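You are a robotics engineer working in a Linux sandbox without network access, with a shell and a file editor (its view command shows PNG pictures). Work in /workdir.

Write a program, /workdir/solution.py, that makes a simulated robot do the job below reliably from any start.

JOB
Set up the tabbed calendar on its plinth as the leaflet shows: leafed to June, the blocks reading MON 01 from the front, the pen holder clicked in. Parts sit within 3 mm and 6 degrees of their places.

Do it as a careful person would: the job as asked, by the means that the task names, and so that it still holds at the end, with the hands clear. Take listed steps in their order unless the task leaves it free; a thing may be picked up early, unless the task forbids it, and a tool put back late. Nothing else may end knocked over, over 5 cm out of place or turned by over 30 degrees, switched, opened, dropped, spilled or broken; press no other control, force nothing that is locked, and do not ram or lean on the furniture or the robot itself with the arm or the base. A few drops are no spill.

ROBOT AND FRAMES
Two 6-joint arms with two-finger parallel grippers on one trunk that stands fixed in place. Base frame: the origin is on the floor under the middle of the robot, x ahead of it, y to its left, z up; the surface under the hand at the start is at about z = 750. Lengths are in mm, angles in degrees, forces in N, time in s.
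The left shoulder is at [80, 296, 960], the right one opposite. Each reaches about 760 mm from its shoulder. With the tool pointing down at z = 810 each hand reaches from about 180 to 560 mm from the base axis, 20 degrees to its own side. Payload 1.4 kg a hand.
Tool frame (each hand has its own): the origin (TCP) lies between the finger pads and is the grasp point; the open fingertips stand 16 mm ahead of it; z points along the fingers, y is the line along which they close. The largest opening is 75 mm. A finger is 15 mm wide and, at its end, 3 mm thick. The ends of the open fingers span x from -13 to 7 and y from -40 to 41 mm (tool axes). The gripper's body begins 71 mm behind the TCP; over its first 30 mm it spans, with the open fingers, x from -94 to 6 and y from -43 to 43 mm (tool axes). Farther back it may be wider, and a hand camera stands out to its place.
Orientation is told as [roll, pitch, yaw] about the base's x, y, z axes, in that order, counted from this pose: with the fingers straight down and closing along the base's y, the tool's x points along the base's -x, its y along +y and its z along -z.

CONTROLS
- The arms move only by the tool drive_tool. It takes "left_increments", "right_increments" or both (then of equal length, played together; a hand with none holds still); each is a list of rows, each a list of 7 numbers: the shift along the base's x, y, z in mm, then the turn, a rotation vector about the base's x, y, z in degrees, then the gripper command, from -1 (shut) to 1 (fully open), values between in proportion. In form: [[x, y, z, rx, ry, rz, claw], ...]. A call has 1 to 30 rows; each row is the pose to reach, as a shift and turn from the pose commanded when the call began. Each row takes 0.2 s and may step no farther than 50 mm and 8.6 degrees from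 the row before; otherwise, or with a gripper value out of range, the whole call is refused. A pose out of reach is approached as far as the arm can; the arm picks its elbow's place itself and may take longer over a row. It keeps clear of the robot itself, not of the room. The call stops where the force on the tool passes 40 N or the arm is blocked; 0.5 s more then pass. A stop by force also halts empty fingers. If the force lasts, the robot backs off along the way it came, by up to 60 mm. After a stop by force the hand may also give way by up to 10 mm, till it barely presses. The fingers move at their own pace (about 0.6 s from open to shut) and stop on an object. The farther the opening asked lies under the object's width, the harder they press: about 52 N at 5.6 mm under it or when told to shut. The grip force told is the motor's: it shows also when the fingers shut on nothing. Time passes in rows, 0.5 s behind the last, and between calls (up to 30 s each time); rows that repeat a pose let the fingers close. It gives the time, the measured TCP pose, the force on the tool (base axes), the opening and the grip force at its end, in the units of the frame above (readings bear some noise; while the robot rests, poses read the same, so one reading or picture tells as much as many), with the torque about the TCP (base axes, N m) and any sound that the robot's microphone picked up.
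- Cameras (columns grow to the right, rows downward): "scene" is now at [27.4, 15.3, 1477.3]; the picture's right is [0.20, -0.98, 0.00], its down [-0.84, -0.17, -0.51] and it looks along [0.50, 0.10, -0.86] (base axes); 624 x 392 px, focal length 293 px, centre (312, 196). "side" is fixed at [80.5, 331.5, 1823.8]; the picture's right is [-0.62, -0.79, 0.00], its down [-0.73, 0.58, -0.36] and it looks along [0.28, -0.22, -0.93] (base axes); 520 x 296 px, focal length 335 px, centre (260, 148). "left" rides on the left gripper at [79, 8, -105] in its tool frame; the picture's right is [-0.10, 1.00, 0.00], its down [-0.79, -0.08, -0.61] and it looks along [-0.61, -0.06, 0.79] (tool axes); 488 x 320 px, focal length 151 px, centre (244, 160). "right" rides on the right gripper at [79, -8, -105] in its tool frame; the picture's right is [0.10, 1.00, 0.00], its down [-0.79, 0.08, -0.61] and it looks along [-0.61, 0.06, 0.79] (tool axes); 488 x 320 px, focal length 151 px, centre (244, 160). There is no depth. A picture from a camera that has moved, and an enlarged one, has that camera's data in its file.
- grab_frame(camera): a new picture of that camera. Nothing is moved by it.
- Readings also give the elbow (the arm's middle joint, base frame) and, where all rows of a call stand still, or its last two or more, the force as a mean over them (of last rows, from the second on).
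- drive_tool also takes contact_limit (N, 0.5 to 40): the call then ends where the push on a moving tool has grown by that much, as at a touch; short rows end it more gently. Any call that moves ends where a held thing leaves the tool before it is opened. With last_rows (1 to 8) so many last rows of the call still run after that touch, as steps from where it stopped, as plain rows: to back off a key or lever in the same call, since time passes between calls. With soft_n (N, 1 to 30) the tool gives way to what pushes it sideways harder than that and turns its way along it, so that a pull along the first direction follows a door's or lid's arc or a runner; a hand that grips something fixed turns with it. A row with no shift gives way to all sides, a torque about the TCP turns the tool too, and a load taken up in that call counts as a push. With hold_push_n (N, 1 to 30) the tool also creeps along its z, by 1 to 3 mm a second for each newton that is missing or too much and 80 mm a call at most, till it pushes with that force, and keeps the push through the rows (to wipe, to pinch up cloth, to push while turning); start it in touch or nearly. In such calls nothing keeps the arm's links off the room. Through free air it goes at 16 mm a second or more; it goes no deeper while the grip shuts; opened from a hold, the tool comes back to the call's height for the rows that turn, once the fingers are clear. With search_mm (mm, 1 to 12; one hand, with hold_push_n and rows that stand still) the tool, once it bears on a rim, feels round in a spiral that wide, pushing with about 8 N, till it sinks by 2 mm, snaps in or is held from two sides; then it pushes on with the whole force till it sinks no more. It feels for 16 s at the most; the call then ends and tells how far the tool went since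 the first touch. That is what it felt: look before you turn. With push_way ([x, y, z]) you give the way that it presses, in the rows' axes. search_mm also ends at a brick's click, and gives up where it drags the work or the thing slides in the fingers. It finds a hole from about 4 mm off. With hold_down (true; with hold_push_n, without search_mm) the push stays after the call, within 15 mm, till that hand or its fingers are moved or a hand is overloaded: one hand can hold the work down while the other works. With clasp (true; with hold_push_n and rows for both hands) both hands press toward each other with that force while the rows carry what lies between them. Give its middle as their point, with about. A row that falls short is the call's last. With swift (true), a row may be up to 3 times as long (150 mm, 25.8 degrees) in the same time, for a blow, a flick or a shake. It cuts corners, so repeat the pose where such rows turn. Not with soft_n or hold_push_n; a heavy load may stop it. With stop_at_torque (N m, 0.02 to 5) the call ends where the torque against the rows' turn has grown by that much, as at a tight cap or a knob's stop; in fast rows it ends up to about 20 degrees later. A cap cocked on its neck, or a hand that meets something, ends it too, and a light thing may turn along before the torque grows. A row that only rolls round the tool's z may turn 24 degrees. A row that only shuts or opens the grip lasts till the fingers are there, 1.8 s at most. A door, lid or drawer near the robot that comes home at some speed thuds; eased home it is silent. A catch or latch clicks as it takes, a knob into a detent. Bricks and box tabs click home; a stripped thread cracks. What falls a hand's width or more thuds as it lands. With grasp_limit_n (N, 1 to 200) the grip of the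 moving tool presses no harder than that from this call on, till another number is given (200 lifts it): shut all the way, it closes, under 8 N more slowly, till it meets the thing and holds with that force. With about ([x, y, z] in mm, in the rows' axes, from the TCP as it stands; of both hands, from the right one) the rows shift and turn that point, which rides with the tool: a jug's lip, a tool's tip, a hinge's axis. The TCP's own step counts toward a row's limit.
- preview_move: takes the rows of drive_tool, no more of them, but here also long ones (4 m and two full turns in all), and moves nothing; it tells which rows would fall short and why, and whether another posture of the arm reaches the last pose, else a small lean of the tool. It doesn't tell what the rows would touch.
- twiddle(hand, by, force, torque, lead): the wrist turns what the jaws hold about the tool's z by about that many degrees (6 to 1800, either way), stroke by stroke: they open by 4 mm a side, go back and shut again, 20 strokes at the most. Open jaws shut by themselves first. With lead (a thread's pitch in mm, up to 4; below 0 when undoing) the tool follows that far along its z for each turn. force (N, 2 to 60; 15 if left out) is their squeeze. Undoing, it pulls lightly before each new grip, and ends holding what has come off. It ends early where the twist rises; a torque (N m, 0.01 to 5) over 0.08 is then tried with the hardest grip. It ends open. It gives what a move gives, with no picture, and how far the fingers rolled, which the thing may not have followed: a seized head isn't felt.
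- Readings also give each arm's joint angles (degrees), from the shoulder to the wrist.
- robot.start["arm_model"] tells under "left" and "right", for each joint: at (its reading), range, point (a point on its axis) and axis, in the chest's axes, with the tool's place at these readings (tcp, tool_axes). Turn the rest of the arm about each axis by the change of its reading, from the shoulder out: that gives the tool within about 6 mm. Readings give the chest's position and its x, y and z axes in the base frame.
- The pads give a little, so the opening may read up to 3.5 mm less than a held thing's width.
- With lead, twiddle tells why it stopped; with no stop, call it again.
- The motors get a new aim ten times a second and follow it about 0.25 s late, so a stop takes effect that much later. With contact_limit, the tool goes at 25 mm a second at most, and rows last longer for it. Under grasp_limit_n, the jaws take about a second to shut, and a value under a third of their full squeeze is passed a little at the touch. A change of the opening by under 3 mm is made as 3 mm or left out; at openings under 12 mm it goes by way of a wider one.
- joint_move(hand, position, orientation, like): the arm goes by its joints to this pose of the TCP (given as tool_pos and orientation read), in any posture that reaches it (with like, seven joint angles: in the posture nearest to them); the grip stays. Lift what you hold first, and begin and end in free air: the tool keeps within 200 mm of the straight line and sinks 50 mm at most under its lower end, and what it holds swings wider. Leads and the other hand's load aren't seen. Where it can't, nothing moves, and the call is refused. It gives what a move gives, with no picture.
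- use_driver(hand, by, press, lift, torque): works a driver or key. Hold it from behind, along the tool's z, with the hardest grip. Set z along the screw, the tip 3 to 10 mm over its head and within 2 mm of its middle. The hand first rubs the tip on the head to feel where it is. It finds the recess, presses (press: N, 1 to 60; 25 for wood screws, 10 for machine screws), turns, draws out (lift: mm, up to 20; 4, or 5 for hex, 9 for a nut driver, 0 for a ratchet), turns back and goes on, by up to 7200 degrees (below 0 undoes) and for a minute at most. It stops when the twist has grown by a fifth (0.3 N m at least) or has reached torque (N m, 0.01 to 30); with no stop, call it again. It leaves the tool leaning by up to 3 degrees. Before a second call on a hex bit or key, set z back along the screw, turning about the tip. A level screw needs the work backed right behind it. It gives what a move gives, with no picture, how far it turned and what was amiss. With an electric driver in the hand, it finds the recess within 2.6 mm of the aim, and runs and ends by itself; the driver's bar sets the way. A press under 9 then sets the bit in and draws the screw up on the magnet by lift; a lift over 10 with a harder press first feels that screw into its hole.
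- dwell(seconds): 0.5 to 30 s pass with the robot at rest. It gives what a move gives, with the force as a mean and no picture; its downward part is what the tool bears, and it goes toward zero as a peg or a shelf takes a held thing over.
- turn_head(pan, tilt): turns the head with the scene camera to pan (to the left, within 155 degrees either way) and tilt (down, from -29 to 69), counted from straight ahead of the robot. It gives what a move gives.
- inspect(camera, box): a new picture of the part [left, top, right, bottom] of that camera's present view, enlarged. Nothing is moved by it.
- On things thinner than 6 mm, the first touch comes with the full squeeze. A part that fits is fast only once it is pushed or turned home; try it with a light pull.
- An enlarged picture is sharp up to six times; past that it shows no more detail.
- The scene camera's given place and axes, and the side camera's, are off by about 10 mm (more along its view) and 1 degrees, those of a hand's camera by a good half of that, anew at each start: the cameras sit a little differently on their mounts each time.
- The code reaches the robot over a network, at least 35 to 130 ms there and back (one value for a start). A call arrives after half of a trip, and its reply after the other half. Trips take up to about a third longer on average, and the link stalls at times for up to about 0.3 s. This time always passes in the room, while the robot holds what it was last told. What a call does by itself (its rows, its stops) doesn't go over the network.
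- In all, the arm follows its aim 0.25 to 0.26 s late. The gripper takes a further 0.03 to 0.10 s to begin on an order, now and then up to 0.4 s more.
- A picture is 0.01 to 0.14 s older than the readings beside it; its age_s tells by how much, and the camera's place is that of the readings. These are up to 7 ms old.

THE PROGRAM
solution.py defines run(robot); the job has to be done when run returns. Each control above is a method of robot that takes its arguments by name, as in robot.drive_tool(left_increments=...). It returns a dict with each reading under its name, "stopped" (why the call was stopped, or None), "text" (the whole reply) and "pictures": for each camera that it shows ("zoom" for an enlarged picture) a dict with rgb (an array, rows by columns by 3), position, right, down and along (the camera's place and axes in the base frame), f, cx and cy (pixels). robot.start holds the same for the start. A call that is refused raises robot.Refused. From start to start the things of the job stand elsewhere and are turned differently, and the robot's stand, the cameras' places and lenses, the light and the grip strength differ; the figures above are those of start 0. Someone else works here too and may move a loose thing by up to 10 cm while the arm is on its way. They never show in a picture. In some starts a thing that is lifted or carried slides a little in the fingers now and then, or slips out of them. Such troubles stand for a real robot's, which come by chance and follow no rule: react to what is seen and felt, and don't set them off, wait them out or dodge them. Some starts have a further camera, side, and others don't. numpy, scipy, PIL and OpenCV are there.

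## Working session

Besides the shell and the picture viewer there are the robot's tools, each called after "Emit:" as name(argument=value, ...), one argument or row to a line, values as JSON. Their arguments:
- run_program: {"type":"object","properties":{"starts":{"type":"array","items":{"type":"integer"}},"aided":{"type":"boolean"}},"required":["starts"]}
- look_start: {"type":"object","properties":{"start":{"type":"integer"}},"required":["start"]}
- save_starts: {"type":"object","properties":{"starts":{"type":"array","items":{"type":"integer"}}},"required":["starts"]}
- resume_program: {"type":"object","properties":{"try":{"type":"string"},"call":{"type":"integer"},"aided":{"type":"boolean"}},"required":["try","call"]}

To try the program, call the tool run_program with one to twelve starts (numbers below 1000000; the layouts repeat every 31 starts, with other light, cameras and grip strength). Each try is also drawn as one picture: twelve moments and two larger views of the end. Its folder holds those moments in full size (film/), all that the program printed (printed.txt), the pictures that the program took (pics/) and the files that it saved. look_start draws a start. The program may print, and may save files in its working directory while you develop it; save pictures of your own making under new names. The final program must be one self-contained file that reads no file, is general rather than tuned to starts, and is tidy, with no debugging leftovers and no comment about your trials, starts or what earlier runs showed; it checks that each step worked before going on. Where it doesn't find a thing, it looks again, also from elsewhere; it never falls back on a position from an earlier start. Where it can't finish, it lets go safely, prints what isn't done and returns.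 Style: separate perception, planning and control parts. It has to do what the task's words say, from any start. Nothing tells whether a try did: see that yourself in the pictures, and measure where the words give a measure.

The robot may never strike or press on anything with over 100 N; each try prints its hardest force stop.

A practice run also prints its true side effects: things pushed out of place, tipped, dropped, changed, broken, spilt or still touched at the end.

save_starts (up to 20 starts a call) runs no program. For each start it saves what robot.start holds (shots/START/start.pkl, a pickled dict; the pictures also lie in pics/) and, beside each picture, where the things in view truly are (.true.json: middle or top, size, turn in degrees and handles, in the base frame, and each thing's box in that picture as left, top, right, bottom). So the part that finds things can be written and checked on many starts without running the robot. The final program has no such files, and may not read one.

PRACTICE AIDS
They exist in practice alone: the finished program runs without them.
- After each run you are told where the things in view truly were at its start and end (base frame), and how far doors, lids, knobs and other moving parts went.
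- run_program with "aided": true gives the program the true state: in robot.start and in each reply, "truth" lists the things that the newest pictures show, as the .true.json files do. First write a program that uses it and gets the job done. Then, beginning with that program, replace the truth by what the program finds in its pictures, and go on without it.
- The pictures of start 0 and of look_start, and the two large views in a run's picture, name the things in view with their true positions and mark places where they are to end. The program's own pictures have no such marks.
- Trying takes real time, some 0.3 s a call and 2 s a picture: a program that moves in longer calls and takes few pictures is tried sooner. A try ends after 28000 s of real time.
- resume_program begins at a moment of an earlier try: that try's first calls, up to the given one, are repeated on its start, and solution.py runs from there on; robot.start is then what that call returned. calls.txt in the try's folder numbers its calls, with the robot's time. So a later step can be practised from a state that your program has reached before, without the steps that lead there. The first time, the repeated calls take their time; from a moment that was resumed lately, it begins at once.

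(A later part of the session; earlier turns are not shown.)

```bash
cd /workdir && cat src/eyes.py src/survey.py; cat dev/hprof.py
```

```text
from arms import *
# ======================================================================
# Perception: the cameras
# ======================================================================


def given_camera(picture):
    axes = np.column_stack([picture["right"], picture["down"], picture["along"]])
    return pose(nearest_rotation(axes), picture["position"])


class Camera:
    """A camera whose pose is kept more exactly than its pictures tell."""

    def __init__(self, link, name):
        self.link, self.name = link, name
        self.lens = link.robot.start["pictures"][name]
        self.pose = given_camera(self.lens)

    def turn(self, pan, tilt):
        """Turns the head. Gives the new view."""
        self.link.call("turn_head", pan=pan, tilt=tilt)
        self.lens = self.link.picture(self.name)
        self.pose = given_camera(self.lens)
        return View(self.lens, self.pose)

    def scale_at(self, point):
        return View(self.lens, self.pose).scale_at(point)

    def doubt_at(self, point):
        """How far off a thing at this point may seem: three shifts and three turns."""
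        return np.array([1, 1, 0.3, 0.1, 0.1, 0.4])

    def look(self, points=None, margin=6):
        """A new view; with points, one enlarged on them."""
        camera, box = self.pose, None
        if points is not None:
            whole = View(self.lens, camera)
            pixels = whole.project(points)
            low, high = (np.clip(corner, 0, whole.size) for corner in (pixels.min(0) - margin, pixels.max(0) + margin))
            half = np.maximum(high - low, whole.size / 6) / 2
            middle = np.clip((low + high) / 2, half, whole.size - half)
            box = np.r_[middle - half, middle + half] if (2 * half < 0.9 * whole.size).all() else None
        return View(self.link.picture(self.name, box), camera)

    def look_for(self, model, guess, doubt, hidden=()):
        """A view of where a part may be. hidden lists the bodies that block the view, by their corners."""
        corners = transform(guess, model.ends[:, 0])
        view = self.look(corners, 4 + 2 * max(doubt[:3]) * self.scale_at(corners.mean(0)))
        for points in hidden:
            view.hide(points)
        return view

    def sight(self, model, guess, doubt, least, hidden=(), fewest=16):
        """The pose of a part near the guessed one, or None if too small a share or too few of its pieces show."""
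        fit = locate(self.look_for(model, guess, doubt, hidden), model, guess, doubt, least + 0.1)
        return fit.frame if fit.support >= least and fit.count >= fewest else None


class HandCamera(Camera):
    """The camera on a hand. Its place on the hand is measured on the outline of the fingers."""

    def __init__(self, hand):
        self.link, self.name, self.hand = hand.link, hand.name, hand
        self.lens = self.link.robot.start["pictures"][self.name]
        self.mount = inverse(hand.motor_pose()) @ given_camera(self.lens)

    @property
    def pose(self):
        return self.hand.pose @ self.mount

    def doubt_at(self, point):
        return self.hand.doubt_at(point)

    def aimed(self, rotation, target, distance, above=24.0):
        """The pose of a hand turned like this that shows a target so many degrees above its fingers."""
        sight = rotation @ self.mount[:3, :3] @ rx(above) @ Z
        return pose(rotation, target - distance * sight - rotation @ place_of(self.mount))

    def measure_mount(self):
        """Tells whether the fingers stood out well enough."""
        eye = offset(*place_of(self.mount))
        model = Edges().add(finger_edges(self.hand.opening), inverse(eye))
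        view = Camera.look(self, transform(self.hand.pose @ eye, model.ends[:, 0]), margin=18)
        view.camera = self.mount
        fit = locate(view, model, eye, (5, 4, 5, 0.4, 0.4, 0.4), enough=0.85)
        if fit.support > 0.75:
            self.mount = eye @ inverse(fit.frame) @ self.mount
        return fit.support > 0.75

    def measure_grip(self, model, grip):
        """The hand's pose in the frame of the part that it holds, or None if that does not show there."""
        held, slipped = (0.4, 0.5, 2, 0.3, 0.7, 0.3), (4, 0.6, 5, 0.6, 6, 0.6)
        view = self.look_for(model, self.hand.pose @ inverse(grip), slipped)
        view.camera = self.mount
        for doubt, least in ((held, 0.62), (slipped, 0.45)):
            fit = locate(view, model, inverse(grip), doubt)
            if fit.support > least:
                return inverse(fit.frame)
        return None

    def look(self, points=None, margin=6):
        view = super().look(points, margin)
        tool = self.hand.pose
        for side in (1, -1):
            view.hide(transform(tool, finger_points(FINGER_HULL, side, self.hand.opening)), 2)
        view.hide(transform(tool, box_corners([-60, -50, -90], [14, 50, -56])), 2)
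        return view
from cell import *
# ======================================================================
# Perception: finding the things on the desk
# ======================================================================
HEAD_TURNS = ((4, 56), (22, 52), (-14, 52))
DESK_REGION = box_corners([-490, -215, 0], [520, 235, 0])
STANDING_HEIGHTS = {"plinth": PLINTH_TOP, "calendar": 795.0, "rack": PAD_TOP, **dict.fromkeys(BLOCK_SIZES, PAD_TOP + 15)}


def desk_white(view):
    """The colour of the bare desk, which is the lightest large thing in view."""
    points = Patch.GRID[::2, ::2] + PAD_TOP * Z
    colours = view.colours(points)[view.shows(view.project(points))]
    low, high = np.percentile(colours.sum(1), (80, 96))
    return np.median(colours[(colours.sum(1) >= low) & (colours.sum(1) <= high)], 0)


def pad_white(view, pad):
    """The same colour, reckoned from that of the pad; None if too little of the pad shows."""
    points = transform(pad, [[x, y, 0] for x in range(-410, 420, 20) for y in range(-140, 150, 20)])
    logs = np.log(view.colours(points)[view.shows(view.project(points))] + 1)
    if len(logs) < 20:
        return None
    commonest = logs[(cdist(logs, logs) < 0.15).sum(1).argmax()]
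    red, blue, brightness = PATCHES["pad"].tone
    return np.exp(commonest - [red, 0, blue] + (red + blue) / 3 - brightness)


class Survey:
    """Keeps the layout up to date from what the cameras show."""

    def __init__(self, head, layout):
        self.head, self.layout, self.turns = head, layout, itertools.cycle(HEAD_TURNS)
        self.front, self.tabs, self.month = None, None, 0

    # ---- the desk as a whole ----

    def level_head(self, seen, height):
        """Corrects the head's pose from a thing that lies level at this height. Gives that thing's pose."""
        level = turned_about(seen, turn(np.degrees(np.cross(seen[:3, 2], Z))), place_of(self.head.pose))
        level = slid_along_sight(level, self.head.pose, height - level[2, 3])
        self.head.pose = level @ inverse(seen) @ self.head.pose
        return level

    def find_pad(self):
        """Turns the head to the desk pad and levels the head's pose on it. Tells whether it was found."""
        for _ in HEAD_TURNS:
            view = self.head.turn(*next(self.turns))
            spots = (spot @ pose(rz(180 * (spot[0, 1] < 0))) for spot in PATCHES["pad"].spots(view, PAD_TOP, desk_white(view), 2))
            for spot, reach in itertools.product(spots, (50, 110)):
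                for guess in sweep_poses(view, PAD_EDGES, spot, reach, range(-16, 17, 4))[:2]:
                    fit = locate(view, PAD_EDGES, guess, (15, 15, 15, 1.2, 1.2, 1.5), 0.75)
                    pad = self.head.sight(PAD_EDGES, fit.frame, (5, 5, 5, 1, 1, 1), 0.75) if fit.support > 0.8 else None
                    if pad is not None:
                        self.layout.note_pad(self.level_head(pad, PAD_TOP))
                        return True
        return False

    def blockers(self, name, camera, point=None, besides=None):
        """The corners of the things that may hide one at this point, or anywhere on the desk, from a camera."""
        bases = {self.layout.bases.get(name), "riser" if name == "calendar" else None}
        others = {"calendar", "riser", "rack", *SEATS} - {name, besides} - bases
        eye = place_of(camera.pose)
        return [corners for corners in self.layout.corners(*others) if point is None or name in ("plinth", "rack")
                or length(corners.mean(0) - eye) < length(point - eye)]

    def view_of(self, camera, name, model, guess, doubt):
        return camera.look_for(model, guess, doubt, self.blockers(name, camera, place_of(guess)))

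    def spots(self, camera, name):
        """Poses near which a thing may be, going by its colour."""
        pad, patch = self.layout["pad"], PATCHES[name]
        view = camera.look(transform(pad, DESK_REGION), 0)
        for corners in self.blockers(name, camera) + self.layout.corners("leaflet"):
            view.hide(corners, 0)
        white = pad_white(view, pad)

        def on_desk(points):
            local = transform(inverse(pad), points)[..., :2]
            return ((local > DESK_REGION[0, :2] + 25) & (local < DESK_REGION[-1, :2] - 25)).all(-1)

        for spot in () if white is None else patch.spots(view, STANDING_HEIGHTS[name], white, 4, on_desk):
            if name in BLOCK_SIZES:
                spot = spot @ offset(*-patch.middle)
                raised = pose(spot, view.on_level(view.project(place_of(spot)), PLINTH_TOP + 13))
                spot = raised if self.layout.base_under(raised) == "plinth" else spot
            yield spot

    # ---- one thing near a guess ----

    def sight_large(self, camera, name, guess, rough):
        """The pose of the plinth, the lying calendar or the rack, or None. A rough guess is a spot of its colour."""
        doubt = camera.doubt_at(place_of(guess)) + [5, 5, 0, 0, 0, 3]
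        guesses = [guess @ pose(rz(way)) @ offset(*-PATCHES[name].middle) for way in (0, 180)] if rough else [guess]
        for guess in sorted(guesses, key=lambda each: -each[:3, 0] @ self.layout["pad"][:3, 0]):
            view = self.view_of(camera, name, EDGES[name], guess, doubt + 6 * rough)
            guess = sweep_poses(view, EDGES[name], guess, 25, range(-12, 13, 3))[0] if rough else guess
            fit = locate(view, EDGES[name], guess, doubt, 0.55)
            if fit.support > 0.5 and fit.count > 16:
                return fit.frame if name == "calendar" else levelled(fit.frame, STANDING_HEIGHTS[name])
        return None

    def sight_block(self, camera, name, guess, rough=False):
        """A block's pose, or None."""
        doubt = camera.doubt_at(place_of(guess)) + [2, 2, 0.3, 3, 3, 4]
        floor = PLINTH_TOP + 1.5 if self.layout.base_under(guess) == "plinth" else 0
        view = self.view_of(camera, name, EDGES[name], guess, doubt + 8 * rough)
        yaws = range(0, 180 if name == "weekday" else 90, 10)
        for guess in sweep_poses(view, EDGES[name], guess, 16, yaws)[:2] if rough else [guess]:
            fit, reading = locate_block(view, name, guess, doubt, floor)
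            if fit.count > 12 and fit.support > (0.55 if reading > CLEAR_READING else 0.7 + 0.1 * rough):
                return fit.frame
        return None

    def sight_base(self, camera, base):
        """The pose of the rack or the plinth as this camera sees it, or None."""
        guess = self.layout[base]
        model = FINE_PLINTH_EDGES if base == "plinth" else EDGES[base]
        return camera.sight(model, guess, camera.doubt_at(place_of(guess)), 0.5, self.blockers(base, camera))

    def sight_rod(self, camera, name, base, frame):
        """The pose of the holder or the pen in the rack or on the plinth, which has this pose; or None."""
        guess = frame @ (RACK_PLACES if base == "rack" else SEATS)[name]
        model = EDGES[name].above(guess, guess[2, 3] + SUNK_LENGTHS[name, base])
        return camera.sight(model, guess, ROD_PLAY[name, base], 0.5)

    # ---- one thing, wherever it is ----

    def find(self, name, camera):
        """Looks for a thing where it was, then all over the desk. Tells whether it was found."""
        if name in RACK_PLACES:
            return self.find_rod(name, camera)
        sight = self.sight_block if name in BLOCK_SIZES else self.sight_large
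        known = [(self.layout[name], False)] if name in self.layout.poses else []
        for guess, rough in itertools.chain(known, zip(self.spots(camera, name), itertools.repeat(True))):
            frame = sight(camera, name, guess, rough)
            if frame is not None:
                near_by = camera is not self.head and name in BLOCK_SIZES and self.layout.base_under(frame) == "plinth"
                self.layout.note(name, self.seated_pose(camera, name, frame) if near_by else frame)
                return True
        return False

    def seated_pose(self, camera, name, frame):
        """A block's pose on the plinth, freed of the errors of the hand that saw it."""
        seen = self.sight_base(camera, "plinth")
        if seen is None:
            return frame
        seated = slid_along_sight(frame, camera.pose, SEATS[name][2, 3] - (inverse(seen) @ frame)[2, 3])
        return self.layout["plinth"] @ inverse(seen) @ seated

    def find_rod(self, name, camera):
        for base in sorted(("rack", "plinth"), key=lambda each: each != self.layout.bases.get(name, "rack")):
            if camera is self.head:
                seen = self.layout[base] if self.find(base, camera) else None
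            else:
                seen = self.sight_base(camera, base) if base in self.layout.poses else None
            frame = None if seen is None else self.sight_rod(camera, name, base, seen)
            if frame is not None:
                self.layout.note(name, self.layout[base] @ inverse(seen) @ frame)
                return True
        return False

    def sight_part(self, camera, name):
        """A small part's pose as a hand sees it from near by, or None."""
        if name in BLOCK_SIZES:
            return self.sight_block(camera, name, self.layout[name])
        base = self.layout.bases[name]
        seen = self.sight_base(camera, base)
        if seen is not None and (name, base) == ("holder", "plinth"):
            return seen @ self.layout.on_plinth(name)
        return None if seen is None else self.sight_rod(camera, name, base, seen)

    def sight_plinth_past(self, camera, name, held, guess, doubt):
        """The plinth's pose as a hand sees it past the part that it holds in this pose, or None."""
        model, besides = (PLINTH_WITH_HOLDER, "holder") if name == "pen" else (FINE_PLINTH_EDGES, None)
        hidden = [transform(held, box_corners(*SHAPES[name][-1])), *self.blockers("plinth", camera, besides=besides)]
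        return camera.sight(model, guess, doubt, 0.5, hidden, fewest=9)

    # ---- the calendar ----

    def learn_print(self):
        """Takes down the print on the lying calendar, by which it is then known from any side."""
        view = self.head.look(transform(self.layout["calendar"], box_corners(*CALENDAR_BOX)), 12)
        frame = locate(view, EDGES["calendar"], self.layout["calendar"], (4, 4, 2, 1, 1, 2), 0.55).frame
        self.front = printed_calendar(view, frame, 0)
        self.tabs, self.month = self.front.prints[:12], 0

    def watch_calendar(self, camera, calendar):
        """The pose of the carried calendar in the plinth's frame as a hand sees the two, or None; and its spread."""
        plinth = self.layout["plinth"]
        view = camera.look(np.r_[transform(plinth, PLINTH_CORNERS), transform(calendar, TENT_CORNERS)], 14)
        front = locate(view, self.front, calendar, (8, 8, 8, 2, 2, 2), 0.6)
        spread = spread_of(view, front.frame)
        view.hide(transform(front.frame, TENT_CORNERS))
        base = locate(view, EDGES["plinth"], plinth, camera.doubt_at(place_of(plinth)))
        return (inverse(base.frame) @ front.frame if front.support > 0.5 and base.support > 0.55 else None), spread

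    def inspect_calendar(self):
        """Measures the standing calendar and its plinth, and reads the month off the first tab in front.

        Tells whether both were seen.
        """
        plinth, calendar = self.layout["plinth"], self.layout["calendar"]
        view = self.head.look(np.r_[transform(plinth, PLINTH_CORNERS), transform(calendar, TENT_CORNERS)], 10)
        model = calendar_edges(JUNE)
        model.prints = self.tabs[JUNE:]
        front = locate(view, model, calendar, (6, 6, 2, 2, 2, 3)).frame
        in_front = [month for month in range(12) if tab_shows(view, self.tabs, front, month)]
        if len(in_front) <= 3:
            return False
        if in_front[0] != self.month:
            self.month, self.front = in_front[0], printed_calendar(view, front, in_front[0])
        for corners in [transform(front, TENT_CORNERS), *self.layout.corners(*SEATS)]:
            view.hide(corners)
        base = locate(view, EDGES["plinth"], plinth, (5, 5, 0.3, 0.1, 0.1, 2))
        if base.support > 0.5:
            self.layout.note("plinth", levelled(base.frame, PLINTH_TOP))
            self.layout.note("calendar", front)
        return base.support > 0.5
from lab3 import *
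import warnings,glob;warnings.simplefilter('ignore')
def rings(im,v,T,prof,box,s,col):
    for z,r in prof:
        p=v.project(transform(T,[[r*np.cos(a),r*np.sin(a),z] for a in np.linspace(0,2*np.pi,25)]))
        for q in p: cv2.circle(im,tuple(((q-box)*s-.5).round().astype(int)),1,col,-1)
def crop(v,T,prof,size=(420,600)):
    px=v.project(transform(T,box_corners([-14,-14,-3],[14,14,59])));lo,hi=px.min(0),px.max(0);s=min(np.array(size)/(hi-lo));box=(lo+hi)/2-np.array(size)/2/s
    M=np.array([[s,0,-box[0]*s+s/2-.5],[0,s,-box[1]*s+s/2-.5]]);im=cv2.warpAffine((255*(v.rgb[:,:,::-1]/255)**.7).astype(np.uint8),M,size,flags=cv2.INTER_CUBIC);rings(im,v,T,prof,box,s,(0,0,255));return im
if __name__=='__main__':
    ims=[]
    for s in(14,3,19,11):
        r=f'runs/051_start{s}';n=int(sorted(glob.glob(r+'/dbg_*sight_plinth_past_holder.png'))[0].split('dbg_')[1][:3])
        v,d=load_view(f'{r}/view_{n-2:03d}.pkl');ims.append(crop(v,d['guess'],[(0,5),(10,12),(14,12),(56,9)]))
    for s in(14,3,19,11):
        r=f'runs/051_start{s}';n=int(sorted(glob.glob(r+'/dbg_*sight_plinth_past_holder.png'))[0].split('dbg_')[1][:3])
        v,d=load_view(f'{r}/view_{n-3:03d}.pkl');ims.append(crop(v,d['guess'],[(10,12),(14,12),(56,9)]))
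    cv2.imwrite('/tmp/a.png',np.vstack([np.hstack(ims[:4]),np.hstack(ims[4:])]))
```

```bash
cd /workdir && cat dev/lab3.py; cat sm; cat tr
```

```text
import sys; sys.path.insert(0,'/workdir/src'); sys.path.insert(0,'/workdir/dev')
import pickle,os,time,traceback
import job as _job,cell as _cell,eyes as _eyes,vision as _vision,arms as _arms
from job import *
np.set_printoptions(precision=1,suppress=True,linewidth=200)
LOG=open('log.txt','a') if '/runs/' in os.getcwd() else sys.stdout
def log(*a,**k): print(*a,file=LOG,flush=True,**k)
def truth(link,name,k=0):
    t=[t for t in link.readings.get('truth',[]) if t['name']==name]
    return t[k] if len(t)>k else None
def tr(link,*names):
    for t in link.readings.get('truth',[]):
        if any(n in t['name'] for n in names): log('   T',t['name'],t['centre'],t.get('yaw',''),t.get('tilt',''),t.get('now',''))
def draw(view,pairs,scale=1.5):
    im=cv2.resize(view.rgb.astype(np.uint8)[:,:,::-1],None,fx=scale,fy=scale,interpolation=cv2.INTER_CUBIC)
    for model,T in pairs:
        _,px,_,_=edge_pieces(view,model,T)
        for a,b in px: cv2.line(im,tuple(((a*scale-.5)*16).astype(int)),tuple(((b*scale-.5)*16).astype(int)),(0,255,0),1,cv2.LINE_AA,4)
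    return im
_n=[0]
def snap(view,*pairs,tag='',**more):
    _n[0]+=1;cv2.imwrite(f'dbg_{_n[0]:03d}_{tag}.png',draw(view,pairs))
    pickle.dump(dict(rgb=view.rgb.astype(np.uint8),f=view.focal,cx=view.centre[0],cy=view.centre[1],camera=view.camera,free=view.free,**more),open(f'view_{_n[0]:03d}.pkl','wb'))
def load_view(path):
    d=pickle.load(open(path,'rb'));v=View(d,d['camera']);v.free=d['free'];return v,d
_locate=_vision.locate
def traced(view,model,guess,doubt,*a,**k):
    fit=_locate(view,model,guess,doubt,*a,**k);f=sys._getframe(1);who=f.f_code.co_name
    while who in('sight','locate_block'): f=f.f_back;who=f.f_code.co_name
    if 'name' in f.f_locals: who+='_'+str(f.f_locals['name'])
    snap(view,(model,fit.frame),tag=who,guess=guess,frame=fit.frame,doubt=doubt)
    log(f' [{_n[0]}]',who,round(fit.support,2),fit.count,difference(fit.frame,guess),'sp',fit.spread[:3]);return fit
if '/runs/' in os.getcwd():
    for m in list(sys.modules.values()):
        if getattr(m,'locate',None) is _locate: m.locate=traced
    _send=Hand.send
    def send(s,aims,**o):
        r=_send(s,aims,**o)
        if s.halted: log('  HALT',s.name,s.halted,s.link.readings.get(s.halted,''),s.joints)
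        return r
    Hand.send=send
def save(j,name):
    r=j.link.robot;j.link.robot=None;j.link.readings.pop('pictures',None);pickle.dump(j,open(name+'.pkl','wb'));j.link.robot=r
def load(robot,path):
    j=pickle.load(open(path,'rb'));j.link.robot=robot;j.link.readings.update(robot.start);return j
if '/runs/' in os.getcwd():
    TRACE=open('trace.txt','a');_call=Link.call
    def call(s,control,**a):
        r=_call(s,control,**a)
        if control not in('inspect','grab_frame'):
            h='left' if 'left_increments' in a else 'right';R=s.readings;f=sys._getframe(1);names=[]
            while f and len(names)<6:
                if f.f_code.co_name not in('send','follow','run','<module>'): names.append(f.f_code.co_name)
                if f.f_code.co_name=='run': break
                f=f.f_back
            print(s.robot._n-1,R['clock'],h[0],len(a.get(h+'_increments',[])),'/'.join(names[:3][::-1]),R[h+'_tool_pos'],R[h+'_orientation'],'w',R[h+'_gripper_width'],R[h+'_grip_force'],'F',R[h+'_force'],r.get('stopped') or '',r.get('heard',''),*[f'{k}:{r[k]}' for k in r if k not in s.robot.start and k not in('stopped','text','pictures','truth','heard') and 'allow' not in k and 'mean' not in k],file=TRACE,flush=True)
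        return r
    Link.call=call
    _settle=Hand.settle
    def settle(s,goal,point=None,*a,**k):
        r=_settle(s,goal,point,*a,**k);c=offset(*(FINGERTIP if point is None else point));print('   settled',r,difference(goal@c,s.pose@c),file=TRACE,flush=True);return r
    Hand.settle=settle
if '/runs/' in os.getcwd():
    JL=open('joints.txt','a');_send2=Hand.send
    def send2(s,aims,**o):
        q0=s.joints;r=_send2(s,aims,**o);q=s.joints;a=s.chain.solve(s.aim,q)[0];b=s.chain.solve(aims[-2],q)[0] if len(aims)>1 else q0
        print(s.link.robot._n-1,int(s.name=='left'),len(aims),int(r),round(s.opening,1),*np.r_[q0,q,a,b,s.leads.ravel()].round(3),file=JL,flush=True);return r
    Hand.send=send2

TRUE={'tabbed calendar':(-17.6,11.3,82.8),'weekday block':place_of(SEATS['weekday']),'pen holder':place_of(SEATS['holder'])+[0,0,28],'desk pen':place_of(SEATS['pen'])+[0,0,67]}
def true_state(j):
    T=j.link.readings.get('truth',[]);p=[t for t in T if t['name']=='calendar plinth'];out=[]
    if not p: return ''
    P=pose(rz(p[0]['yaw']),np.array(p[0]['centre'])+[0,0,9])
    for t in T:
        if t['name'] in TRUE or t['name']=='date cube':
            c=transform(inverse(P),t['centre']);d=min((c-g for g in([TRUE[t['name']]] if t['name'] in TRUE else[place_of(SEATS[k]) for k in('white','red')])),key=length)
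            if length(d)<40: out.append(f"{t['name'].split()[-1][:4]}{d} {wrap(t['yaw']-p[0]['yaw']):.0f}/{t.get('tilt',0):.0f}")
    return ' '.join(out)
if '/runs/' in os.getcwd():
    _ach=Job.achieve;_k=[0]
    def nm(f): return f.__name__ if hasattr(f,'__name__') else f.func.__name__+'_'+f.args[0]
    def ach(j,is_done,attempt,tries):
        def w(f,check):
            def g():
                try: r=f()
                except Trouble as e:
                    log('## TROUBLE',nm(f),e,'call',j.link.robot._n-1,'t',j.link.readings['clock'],[round(a.hand.opening,1) for a in j.arms])
                    for a in j.arms:
                        if not a.parked: snap(a.camera.look(),tag='trouble_'+a.name)
                    snap(j.survey.head.look(),tag='trouble_head',truth=j.link.readings.get('truth'));raise
                k=f.args[0] if hasattr(f,'args') else 'calendar' if 'plinth'==j.layout.bases.get('calendar') else None
                m=difference(j.layout.on_plinth(k),SEATS.get(k,STANDING)) if check and k else ''
                if check and k=='calendar': m=f"{-calendar_miss(j.layout.on_plinth(k))} m{j.survey.month}"
                log('##',nm(f),r,m,'call',j.link.robot._n-1,'t',j.link.readings['clock'],true_state(j) if check else '')
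                if check: save(j,f'state_{j.link.robot._n-1}')
                return r
            return g
        return _ach(j,w(is_done,1),w(attempt,0),tries)
    Job.achieve=ach
def resume(robot,path):
    j=load(robot,path);undone=j.do();j.withdraw();print(undone);return j
def true_of(j,name):
    T=j.link.readings.get('truth',[]);p=[t for t in T if t['name']=='calendar plinth']
    key={'weekday':'weekday block','holder':'pen holder','pen':'desk pen'}.get(name,'date cube')
    if not p: return None
    P=pose(rz(p[0]['yaw']),np.array(p[0]['centre'])+[0,0,9]);c=[(transform(inverse(P),t['centre']),t) for t in T if t['name']==key]
    if not c: return None
    c,t=min(c,key=lambda e:length((e[0]-place_of(SEATS[name]))[:2]));return c,wrap(t['yaw']-p[0]['yaw']),t.get('tilt',0)
if '/runs/' in os.getcwd():
    _bring=Job.bring
    def bring(j,move,near):
        base=_bring(j,move,near);t=true_of(j,move.name)
        if t and move.base=='plinth':
            b=inverse(base)@move.arm.hand.pose@inverse(j.grip);mid={'holder':28,'pen':67}.get(move.name,0)
            log('## hover',move.name,move.arm.name,'true-believed',t[0]-transform(b,[0,0,mid]),'tilt',t[2],round(tilt_of(b)),'toolz',(inverse(base)@move.arm.hand.pose)[:3,2],'grip',difference(j.grip,move.grip),'call',j.link.robot._n-1)
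            j.base_seen=base;save(j,f'hover_{j.link.robot._n-1}')
        return base
    Job.bring=bring
    _press=Hand.press
    def press(s,goal,force,rows=1):
        r=_press(s,goal,force,rows);j=sys._getframe(1).f_locals.get('self');t=isinstance(j,Job) and true_of(j,j.move.name)
        if t: print('   pressed',np.array(force),'off goal',difference(s.pose,goal),'true',t[0]-place_of(SEATS[j.move.name]),t[1:],file=TRACE,flush=True)
        return r
    Hand.press=press
if '/runs/' in os.getcwd():
    _touch=Job.touch_plinth
    def touch_plinth(j,move,near):
        base=_touch(j,move,near);t=true_of(j,move.name)
        if t: log('## touched true-believed',t[0]-transform(inverse(base)@move.arm.hand.pose@inverse(j.grip),[0,0,28]),'shift',place_of(base)-place_of(j.base_seen),'call',j.link.robot._n-1)
        return base
    Job.touch_plinth=touch_plinth
#!/bin/bash
# sm RUN : short summary of the checks and attempts
for r in "$@"; do d=$(ls -d /workdir/runs/$r*); for x in $d; do echo "== $(basename $x)"; grep -E '^##|HALT' $x/log.txt | awk '/^## (is_ready|get_ready|plinth_faces_front True|calendar_stands False|turn_leaf|seat_.* None|shows_june False)/{next} /is_seated.*False \[ *-?[0-9][0-9][0-9]/{next} {print}' | sed -E 's/ +/ /g; s/^## //; s/\[ /[/g' | awk '{ if ($1 ~ /is_seated/ && !last) {sub(/ t [0-9.]+ .*/,"")} print }' | cut -c1-170; grep '^## ' $x/log.txt | grep -E 'cale\[' | tail -1 | sed -E 's/.* t [0-9.]+ /END /; s/ +/ /g; s/\[ /[/g'; done; done
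#!/bin/bash
# tr RUN from to
awk -v a=$2 -v b=$3 '{ if ($1 ~ /^[0-9]+$/) { if ($1>b) exit; p=($1>=a) } if (p) print }' /workdir/runs/$1/trace.txt | sed -E 's#/send2##; s/ +/ /g; s/\[ /[/g' | cut -c1-170
```

```bash
cd /workdir && grep -h -E "hover holder|touched" runs/051_start*/log.txt | cut -c1-220; grep -E "holder|measure_grip" runs/051_start14/log.txt | cut -c1-160 | tail -32
```

```text
## hover holder right true-believed [ 2.7  2.9 -0.8] tilt 15 15 toolz [-0.2  0.2 -1. ] grip [ 0.2  0.1 -1.7  0.1  0.7  0. ] call 361
## touched true-believed [ 3.4  2.7 -0.7] shift [ 0.1 -0.3  0.5] call 363
## hover holder right true-believed [-1.1  6.  -8.3] tilt 15 15 toolz [-0.2  0.5 -0.8] grip [ 3.5  0.4 -6.  -0.2 -0.1 -0. ] call 399
## touched true-believed [ 4.4 -6.9  0.1] shift [-15.3  -3.4   7.8] call 401
## hover holder right true-believed [-0.7 -0.5  0.3] tilt 15 15 toolz [-0.2  0.2 -1. ] grip [-0.2 -0.2 -0.2  0.3  0.5  0. ] call 400
## touched true-believed [ 0.6 -0.1  0.5] shift [ 0. -0.  0.] call 402
## hover holder right true-believed [ 2.4  1.6 -1.1] tilt 16 15 toolz [-0.1  0.3 -1. ] grip [-0.3  0.2 -1.2  0.  -0.5  0. ] call 327
## touched true-believed [ 4.1  1.8 -0.7] shift [-0.6  0.6  1.3] call 329
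## hover holder right true-believed [1.1 1.5 1.2] tilt 13 14 toolz [-0.2 -0.1 -1. ] grip [-0.5  0.2 -1.1  0.1 -0.5 -0. ] call 356
## touched true-believed [ 0.6  1.2 -0.6] shift [ 0.1 -0.2 -0.6] call 358
## hover holder right true-believed [-6.7 -0.1 -2.8] tilt 15 15 toolz [-0.4  0.2 -0.9] grip [ 0.4  0.2 -2.8 -0.  -1.   0. ] call 393
## touched true-believed [-2.2 -1.3  0.2] shift [-0.9 -4.8  3.9] call 395
## hover holder right true-believed [-2.6 -3.5  0.8] tilt 15 14 toolz [ 0.1  0.4 -0.9] grip [-2.4  0.   0.6 -0.  -2.4 -0. ] call 358
## touched true-believed [-3.1 -4.1 -1.2] shift [ 0. -0. -0.] call 360
## hover holder right true-believed [ 0.9 -1.8 -0.8] tilt 17 16 toolz [ 0.5  0.5 -0.8] grip [-2.5  0.1  0.6 -0.  -2.6  0. ] call 387
## touched true-believed [-0.3 -3.4 -1.4] shift [-1.2  1.1  0.6] call 389
## hover holder right true-believed [-2.3 -2.7  0.1] tilt 16 15 toolz [ 0.1  0.5 -0.9] grip [-2.3 -0.2 -0.1  0.1 -1.8 -0. ] call 305
## touched true-believed [-1.8 -2.7 -0.9] shift [ 0.4 -0.2 -0.3] call 307
## hover holder right true-believed [1.5 0.7 0.1] tilt 16 15 toolz [-0.1  0.2 -1. ] grip [ 0.9  0.2 -1.9 -0.2  1.6 -0. ] call 355
## touched true-believed [-0.2  0.3 -0.3] shift [-0.   0.1 -0.1] call 357
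 [9] sight_rod_holder 0.69 33 [ 0.6  0.1  0.2  0.6 -0.4  0. ] sp [0.6 0.2 0.6]
 [92] measure_grip 0.64 19 [ 0.6  0.  -1.  -0.1  1.2  0.2] sp [0.2 0.2 0.3]
 [93] measure_grip 0.89 26 [ 0.  -0.2  0.5 -0.   2.  -0. ] sp [0.2 0.2 0.2]
 [101] measure_grip 1.0 14 [-0.2 -0.2 -2.5  0.  -1.1 -0.1] sp [0.2 0.1 0.3]
 [102] measure_grip 0.93 13 [-0.3  0.   0.5  0.  -0.6 -0.1] sp [0.2 0.2 0.3]
 [110] measure_grip 0.95 18 [ 0.2 -0.4  1.   0.  -1.2 -0.1] sp [0.2 0.1 0.3]
 [111] measure_grip 1.0 19 [ 0.3  0.  -0.4  0.  -1.  -0.1] sp [0.2 0.1 0.3]
 [115] measure_grip 0.75 12 [ 0.4 -0.3  0.6  0.   0.2 -0.1] sp [0.2 0.1 0.5]
 [116] measure_grip 0.94 15 [ 0.2 -0.1 -0.8 -0.  -0.8 -0. ] sp [0.2 0.1 0.3]
 [123] sight_rod_holder 0.65 31 [ 0.4  0.   0.1  0.3 -0.4 -0. ] sp [0.6 0.3 0.6]
## is_seated_holder False [100.4 125.7  16.1   0.4   0.3   0.2] call 372 t 462.2 cube[-0.3  1.4 -0.3] -1/0 cale[ 0.6  1.7 -0.8] -1/76 bloc[-0.4  0.4 -0.3] -1/0 
 [125] sight_rod_holder 0.63 32 [ 1.3  0.1 -0.3 -0.6  1.3 -0. ] sp [0.3 0.1 0.3]
 [126] measure_grip 0.71 19 [ 0.  -0.2 -6.9 -0.2 -0.1  0.1] sp [0.2 0.2 0.2]
 [127] measure_grip 0.75 18 [ 0.1 -0.1 -0.   0.   0.2 -0. ] sp [0.2 0.2 0.2]
 [128] sight_plinth_past_holder 0.88 93 [ 4.9 -1.7 -1.8  0.4 -2.9  0.4] sp [0.5 0.2 0.8]
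 [129] sight_plinth_past_holder 0.83 92 [ 3.6 -0.8  0.4  0.1 -0.3 -0.2] sp [0.4 0.1 0.4]
## hover holder right true-believed [-1.1  6.  -8.3] tilt 15 15 toolz [-0.2  0.5 -0.8] grip [ 3.5  0.4 -6.  -0.2 -0.1 -0. ] call 399
## seat_holder None  call 417 t 512.2 
 [132] sight_rod_holder 0.84 41 [ 0.7 -0.2  0.5  0.6 -0.6 -0. ] sp [0.3 0.2 0.5]
## is_seated_holder True [ 0.1  0.7  0.5  0.5  0.6 -0. ] call 421 t 516.0 cube[-0.3  1.4 -0.3] -1/0 cale[ 0.6  2.7 -0.8] -1/76 bloc[-0.4  0.4 -0.3] 0/0 cube[-0.
 [138] measure_grip 0.78 21 [-0.5 -0.2 -3.3  0.   1.  -0. ] sp [0.4 0.2 1. ]
 [139] measure_grip 0.67 18 [-0.1 -0.5  0.2 -0.   0.2  0. ] sp [0.4 0.2 1.1]
 [142] measure_grip 0.81 22 [-0.1  0.2  0.1  0.1  0.1 -0.1] sp [0.4 0.2 1.1]
## TROUBLE seat_pen the desk pen missed its holder call 449 t 548.4 [68.0, 8.8]
 [146] measure_grip 0.67 18 [-0.1 -0.2  0.5  0.1  0.1 -0. ] sp [0.4 0.2 1.1]
 [149] measure_grip 0.81 22 [-0.1  0.1  0.   0.1  0.2 -0. ] sp [0.4 0.2 1.1]
## TROUBLE seat_pen the desk pen missed its holder call 468 t 570.4 [68.0, 8.8]
 [153] measure_grip 0.63 17 [-0.  -0.2  0.6 -0.1  0.1  0. ] sp [0.4 0.2 1.1]
 [156] measure_grip 0.89 24 [-0.1  0.4  0.   0.   0.2 -0. ] sp [0.4 0.2 1.1]
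 [172] sight_rod_holder 0.68 33 [ 0.7 -0.2  0.5  0.4 -0.3 -0. ] sp [0.4 0.2 0.5]
## is_seated_holder True [ 0.2  0.7  0.5  0.3  0.4 -0. ] call 507 t 603.9 cube[-0.3  1.4 -0.3] -1/0 cale[ 0.6  2.7 -0.8] -1/76 bloc[-0.4  0.4 -0.3] 0/0 cube[-0.
```

```bash
cd /workdir && cat src/arms.py
```

```text
from parts import *
# ======================================================================
# Control: kinematics, and a hand that makes up for friction and offsets
# ======================================================================
ROW_MM, ROW_DEGREES = 44.0, 7.6
FULL_OPENING = 75.0
FINE = (0.7, 0.7, 1.0, 1.0, 1.0, 0.7)


class Chain:
    """The kinematics of one arm."""

    MOVING = [0, 1, 3, 4, 5, 6]
    STRAIGHT_ELBOW = 26.0

    def __init__(self, model, chest):
        self.rest = np.array(model["at"])[self.MOVING]
        self.low, self.high = np.array(model["range"])[self.MOVING].T
        self.points = transform(chest, np.array(model["point"])[self.MOVING])
        self.axes = unit(np.array(model["axis"])[self.MOVING] @ chest[:3, :3].T)
        self.tool = chest @ pose(nearest_rotation(np.array(model["tool_axes"]).T), model["tcp"])
        self.skews = np.cross(np.eye(3), self.axes[:, None])
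        self.squares = self.skews @ self.skews

    def links(self, joints):
        """The tool's pose, and a point on each joint's axis with that axis."""
        angles = np.radians(joints - self.rest)[:, None, None]
        turns = np.eye(3) + np.sin(angles) * self.skews + (1 - np.cos(angles)) * self.squares
        rotation, shift, points, axes = np.eye(3), np.zeros(3), np.zeros((6, 3)), np.zeros((6, 3))
        for k in range(6):
            points[k], axes[k] = rotation @ self.points[k] + shift, rotation @ self.axes[k]
            rotation = rotation @ turns[k]
            shift = points[k] - rotation @ self.points[k]
        return pose(rotation, shift) @ self.tool, points, axes

    def forward(self, joints):
        return self.links(joints)[0]

    def jacobian(self, joints, point):
        """How a point that rides on the tool shifts and turns for a degree of each joint."""
        _, points, axes = self.links(joints)
        return np.r_[np.radians(np.cross(axes, point - points)).T, axes.T]

    def solve(self, goal, seed):
        """The joint angles nearest to this pose, and by how many mm they miss it."""
        joints = np.array(seed, float)
        for _ in range(30):
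            tool, points, axes = self.links(joints)
            miss = difference(goal, tool) * [1, 1, 1, 3, 3, 3]
            if length(miss) < 0.02:
                break
            slope = np.r_[np.radians(np.cross(axes, tool[:3, 3] - points)).T, 3 * axes.T]
            step = np.linalg.solve(slope.T @ slope + 0.02 * np.eye(6), slope.T @ miss)
            moved = np.clip(joints + step * min(1, 25 / np.abs(step).max()), self.low, self.high)
            if length(moved - joints) < 0.002:
                break
            joints = moved
        return joints, length(miss)

    def room(self, joints):
        """Degrees to the nearest end of a joint's range, or to an elbow too straight to be steered well."""
        return float(min(*(joints - self.low), *(self.high - joints), joints[2] - self.STRAIGHT_ELBOW))

    def within_range(self, joints, spare):
        low = np.where(np.arange(6) == 2, self.STRAIGHT_ELBOW, self.low)
        return np.clip(joints, low + spare, self.high - spare)

    def telling_part(self, joints, change):
        """A change of the joints without the part that hardly moves the tool."""
        slope = self.jacobian(joints, place_of(self.forward(joints))) * np.repeat([1, 4], 3)[:, None]
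        return np.linalg.solve(slope.T @ slope + 2 * np.eye(6), slope.T @ slope @ change)


class Link:
    """The robot, its newest readings, and all that it has heard."""

    def __init__(self, robot):
        self.robot = robot
        self.readings, self.sounds = dict(robot.start), ""

    def call(self, control, **arguments):
        reply = getattr(self.robot, control)(**arguments)
        self.readings.update(reply)
        self.sounds += str(reply.get("heard", ""))
        return reply

    def picture(self, camera, box=None):
        if box is None:
            return self.call("grab_frame", camera=camera)["pictures"][camera]
        return self.call("inspect", camera=camera, box=[int(edge) for edge in box])["pictures"]["zoom"]


class Hand:
    """One arm. Poses are true ones: the motors' readings corrected by the offsets learnt so far."""

    DEAD_BAND = np.array([0.33, 0.75, 0.6, 0.45, 0.45, 0.55])
    RIPPLE = np.array([0.07, 0.15, 0.15, 0.14, 0.14, 0.15])
    STIFFNESS = np.array([80.0, 80, 80, 10, 10, 10])
    POSE_NOISE = np.array([1.5, 1.5, 1.5, 0.3, 0.3, 0.3])
    OFFSET_DOUBT = np.array([1.2, 0.7, 0.8, 3.5, 2.5, 3.5, 18, 14, 8])

    def __init__(self, link, name):
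        self.link, self.name = link, name
        readings = link.readings
        chest = pose(nearest_rotation(np.array(readings["chest axes"]).T), readings["chest position"])
        self.chain = Chain(readings["arm_model"][name], chest)
        self.aim = self.motor_pose()
        self.claw = float(np.clip(2 * self.opening / FULL_OPENING - 1, -1, 1))
        self.leads = np.array([-self.DEAD_BAND, self.DEAD_BAND])
        self.forget_offsets()
        self.halted = None

    def forget_offsets(self):
        self.offsets, self.offset_spread = np.zeros(9), np.diag(self.OFFSET_DOUBT ** 2)

    def reading(self, key):
        return np.array(self.link.readings[f"{self.name}_{key}"], float)

    @property
    def opening(self):
        return float(self.reading("gripper_width"))

    def motor_pose(self):
        rotation = Rotation.from_euler("xyz", self.reading("orientation"), degrees=True).as_matrix()
        return pose(rotation @ TOOL_DOWN, self.reading("tool_pos"))

    @property
    def joints(self):
        return self.chain.solve(self.motor_pose(), self.reading("joint angles")[Chain.MOVING])[0]

    def pose_at(self, joints):
        return shifted(self.chain.forward(joints + self.offsets[:6]), self.offsets[6:])

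    @property
    def pose(self):
        return self.pose_at(self.joints)

    def joints_for(self, goal, seed=None):
        """The motor angles for a true pose, or None if it is out of reach."""
        goal = shifted(goal, -self.offsets[6:])
        for start in (seed, self.chain.rest):
            if start is not None:
                joints, miss = self.chain.solve(goal, start)
                if miss < 0.5:
                    return joints - self.offsets[:6]
        return None

    def room_at(self, goal):
        joints = self.joints_for(goal)
        return -90.0 if joints is None else self.chain.room(joints)

    def offset_slope(self, joints, point):
        return np.c_[self.chain.jacobian(joints, point - self.offsets[6:]), np.eye(6, 3)]

    def spread_at(self, joints, point):
        """The covariance of the pose of a point that rides on the tool."""
        slope = self.offset_slope(joints, point)
        return slope @ self.offset_spread @ slope.T + np.diag(np.square(self.POSE_NOISE))

    def doubt_at(self, point):
        """How far off a thing at this point may seem to the hand: three shifts and three turns."""
        return np.sqrt(np.diag(self.spread_at(self.joints, point))) + np.repeat([2.5, 0.7], 3)

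    def learn_offsets(self, seen, known):
        """Corrects the offsets from the pose at which a part with a known pose was seen."""
        joints, tool = self.joints, self.pose
        slope = self.offset_slope(joints, place_of(tool))
        gain = self.offset_spread @ slope.T @ np.linalg.inv(self.spread_at(joints, place_of(tool)))
        self.offsets += gain @ difference(known @ inverse(seen) @ tool, tool)
        self.offset_spread -= gain @ slope @ self.offset_spread

    def send(self, aims, **options):
        """Drives the motors through these poses. Tells whether the last one was commanded."""
        rows, self.halted = [], None
        for aim in aims:
            before = rows[-1] if rows else self.aim
            step = difference(aim, before)
            count = int(max(length(step[:3]) / 49, length(step[3:]) / 8.4)) + 1
            rows += [nudged(before, step * (k + 1) / count) for k in range(count)]
        for first in range(0, len(rows), 18):
            part = rows[first:first + 18]
            increments = [[*map(float, difference(row, self.aim)), self.claw] for row in part]
            reply = self.link.call("drive_tool", **{f"{self.name}_increments": increments}, **options)
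            self.halted = reply["stopped"] or next((key for key in reply if "out of reach" in key), None)
            self.aim = self.motor_pose() if self.halted else part[-1]
            if self.halted and not reply["stopped"]:
                self.stay()
            if self.halted:
                return False
        return True

    def stay(self):
        """Makes the measured pose the commanded one, which is not known once a row has fallen short."""
        with contextlib.suppress(self.link.robot.Refused):
            self.link.call("joint_move", hand=self.name, position=self.reading("tool_pos").tolist(),
                           orientation=self.reading("orientation").tolist(), like=self.reading("joint angles").tolist())

    def follow(self, path, learn=True, **options):
        """Takes the joints along a path, each commanded ahead by the lead that its friction needs."""
        at, aims = self.joints, []
        for joints in path:
            way = np.clip((joints - at) / 0.08, -1, 1)
            lead = self.leads.mean(0) + way * (self.leads[1] - self.leads[0]) / 2
            aims.append(self.chain.forward(np.clip(joints + lead, self.chain.low + 0.3, self.chain.high - 0.3)))
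            at = joints
        done = self.send(aims, **options)
        if done and learn:
            miss = np.clip(self.chain.telling_part(at, at - self.joints) * np.abs(way), -4, 4)
            own = np.clip(miss, -0.3, 0.3)
            self.leads += miss - own + 0.2 * own
            self.leads[(way > 0).astype(int), np.arange(6)] += 0.35 * own
            half = np.clip((self.leads[1] - self.leads[0]) / 2, 0.5 * self.DEAD_BAND, 1.8 * self.DEAD_BAND)
            self.leads = self.leads.mean(0) + [-half, half]
        return done

    def path_through(self, poses, pace=1.0):
        """Joint angles along straight lines through these poses, or None if one is out of reach."""
        path, before = [self.joints], self.pose
        for goal in poses:
            step = difference(goal, before)
            count = int(max(length(step[:3]) / ROW_MM, length(step[3:]) / ROW_DEGREES) / pace) + 1
            for k in range(count):
                path.append(self.joints_for(nudged(before, step * (k + 1) / count), path[-1]))
                if path[-1] is None:
                    return None
            before = goal
        return path[1:]

    def path_over(self, stops, pace=1.0):
        """Joint angles along straight lines in joint space, eased at the ends of each."""
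        path = [self.joints]
        for end in stops:
            start = path[-1]
            knots = [self.chain.forward(joints) for joints in np.linspace(start, end, 9)]
            steps = np.array([difference(b, a) for a, b in zip(knots, knots[1:])])
            rows = 8 * max(np.linalg.norm(steps[:, :3], axis=1).max() / ROW_MM,
                           np.linalg.norm(steps[:, 3:], axis=1).max() / ROW_DEGREES) / pace
            speeds = np.r_[0.5, np.ones(int(rows)), 0.5]
            path += [start + (end - start) * share for share in np.cumsum(speeds) / speeds.sum()]
        return path[1:]

    def glide(self, *poses, pace=1.0, **options):
        path = self.path_through(poses, pace)
        return path is not None and self.follow(path, **options)

    def swing(self, goal, pace=1.0, **options):
        end = self.joints_for(goal, self.joints)
        return end is not None and self.follow(self.path_over([end], pace), **options)

    def settle(self, goal, point=None, within=FINE, tries=7):
        """Brings a point of the tool frame to its place, moving only the joints that help.

        within gives the error to put up with: three shifts and three turns, in the base axes.
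        """
        carried = offset(*(FINGERTIP if point is None else point))
        weights = 1 / np.array(within, float)
        for attempt in range(tries + 1):
            joints = self.joints
            at = self.pose_at(joints) @ carried
            miss = difference(goal @ carried, at) * weights
            if np.abs(miss).max() < 1 or attempt == tries:
                break
            if np.abs(miss).max() > 8:
                moved = self.glide(goal, pace=0.4)
            else:
                slope = self.chain.jacobian(joints, place_of(at) - self.offsets[6:]) * weights[:, None]
                moved = self.follow([joints + self.steadiest_step(slope, miss)])
            if not moved:
                return False
        return bool(np.abs(miss).max() < 2)

    def steadiest_step(self, slope, miss):
        """The joint step that leaves the least error, given that each joint moved adds its ripple."""
        ripple = (slope ** 2).sum(0) * self.RIPPLE ** 2
        options = []
        for used in list(itertools.product((0.0, 1.0), repeat=6))[1:]:
            part = slope * used
            step = np.linalg.solve(part.T @ part + 0.01 * np.eye(6), part.T @ miss)
            options.append((length(miss - part @ step) ** 2 + ripple @ used, step))
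        return min(options, key=lambda option: option[0])[1]

    def lean(self, shift, rows=1):
        """Commands the hand that much farther, so that it presses on what it touches."""
        return self.send([shifted(self.aim, np.multiply(shift, (k + 1) / rows)) for k in range(rows)])

    def creep(self, goal, way, reach):
        """Takes the fingertips along way, through this pose and without overshooting, as far as reach. Gives how far they came."""
        def short(frame):
            return reach - way @ transform(frame, FINGERTIP)

        self.glide(shifted(goal, (short(goal) - 2.5) * way), pace=0.1, learn=False)
        for _ in range(8):
            if short(self.pose) < 0.3 or not self.lean(min(0.7 * short(self.pose), 1.5) * way):
                break
        return reach - short(self.pose)

    def press(self, goal, force, rows=1):
        """Takes each joint past a pose by as much as it gives under this force (N) on the TCP."""
        joints = self.joints_for(goal, self.joints)
        if joints is None:
            return False
        slope = self.chain.jacobian(joints, place_of(self.chain.forward(joints)))[:3]
        give = np.degrees(np.degrees(slope.T @ force) / 1000 / self.STIFFNESS)
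        return self.follow(np.linspace(self.joints, joints + give, rows + 1)[1:], learn=False)

    def relax(self):
        """Commands the hand to where it is, so that it does not spring away when it lets go."""
        self.leads = np.array([-self.DEAD_BAND, self.DEAD_BAND])
        return self.send([self.motor_pose()])

    def open_to(self, opening, **options):
        self.claw = float(np.clip(2 * opening / FULL_OPENING - 1, -1, 1))
        return self.send([self.aim], **options)
```

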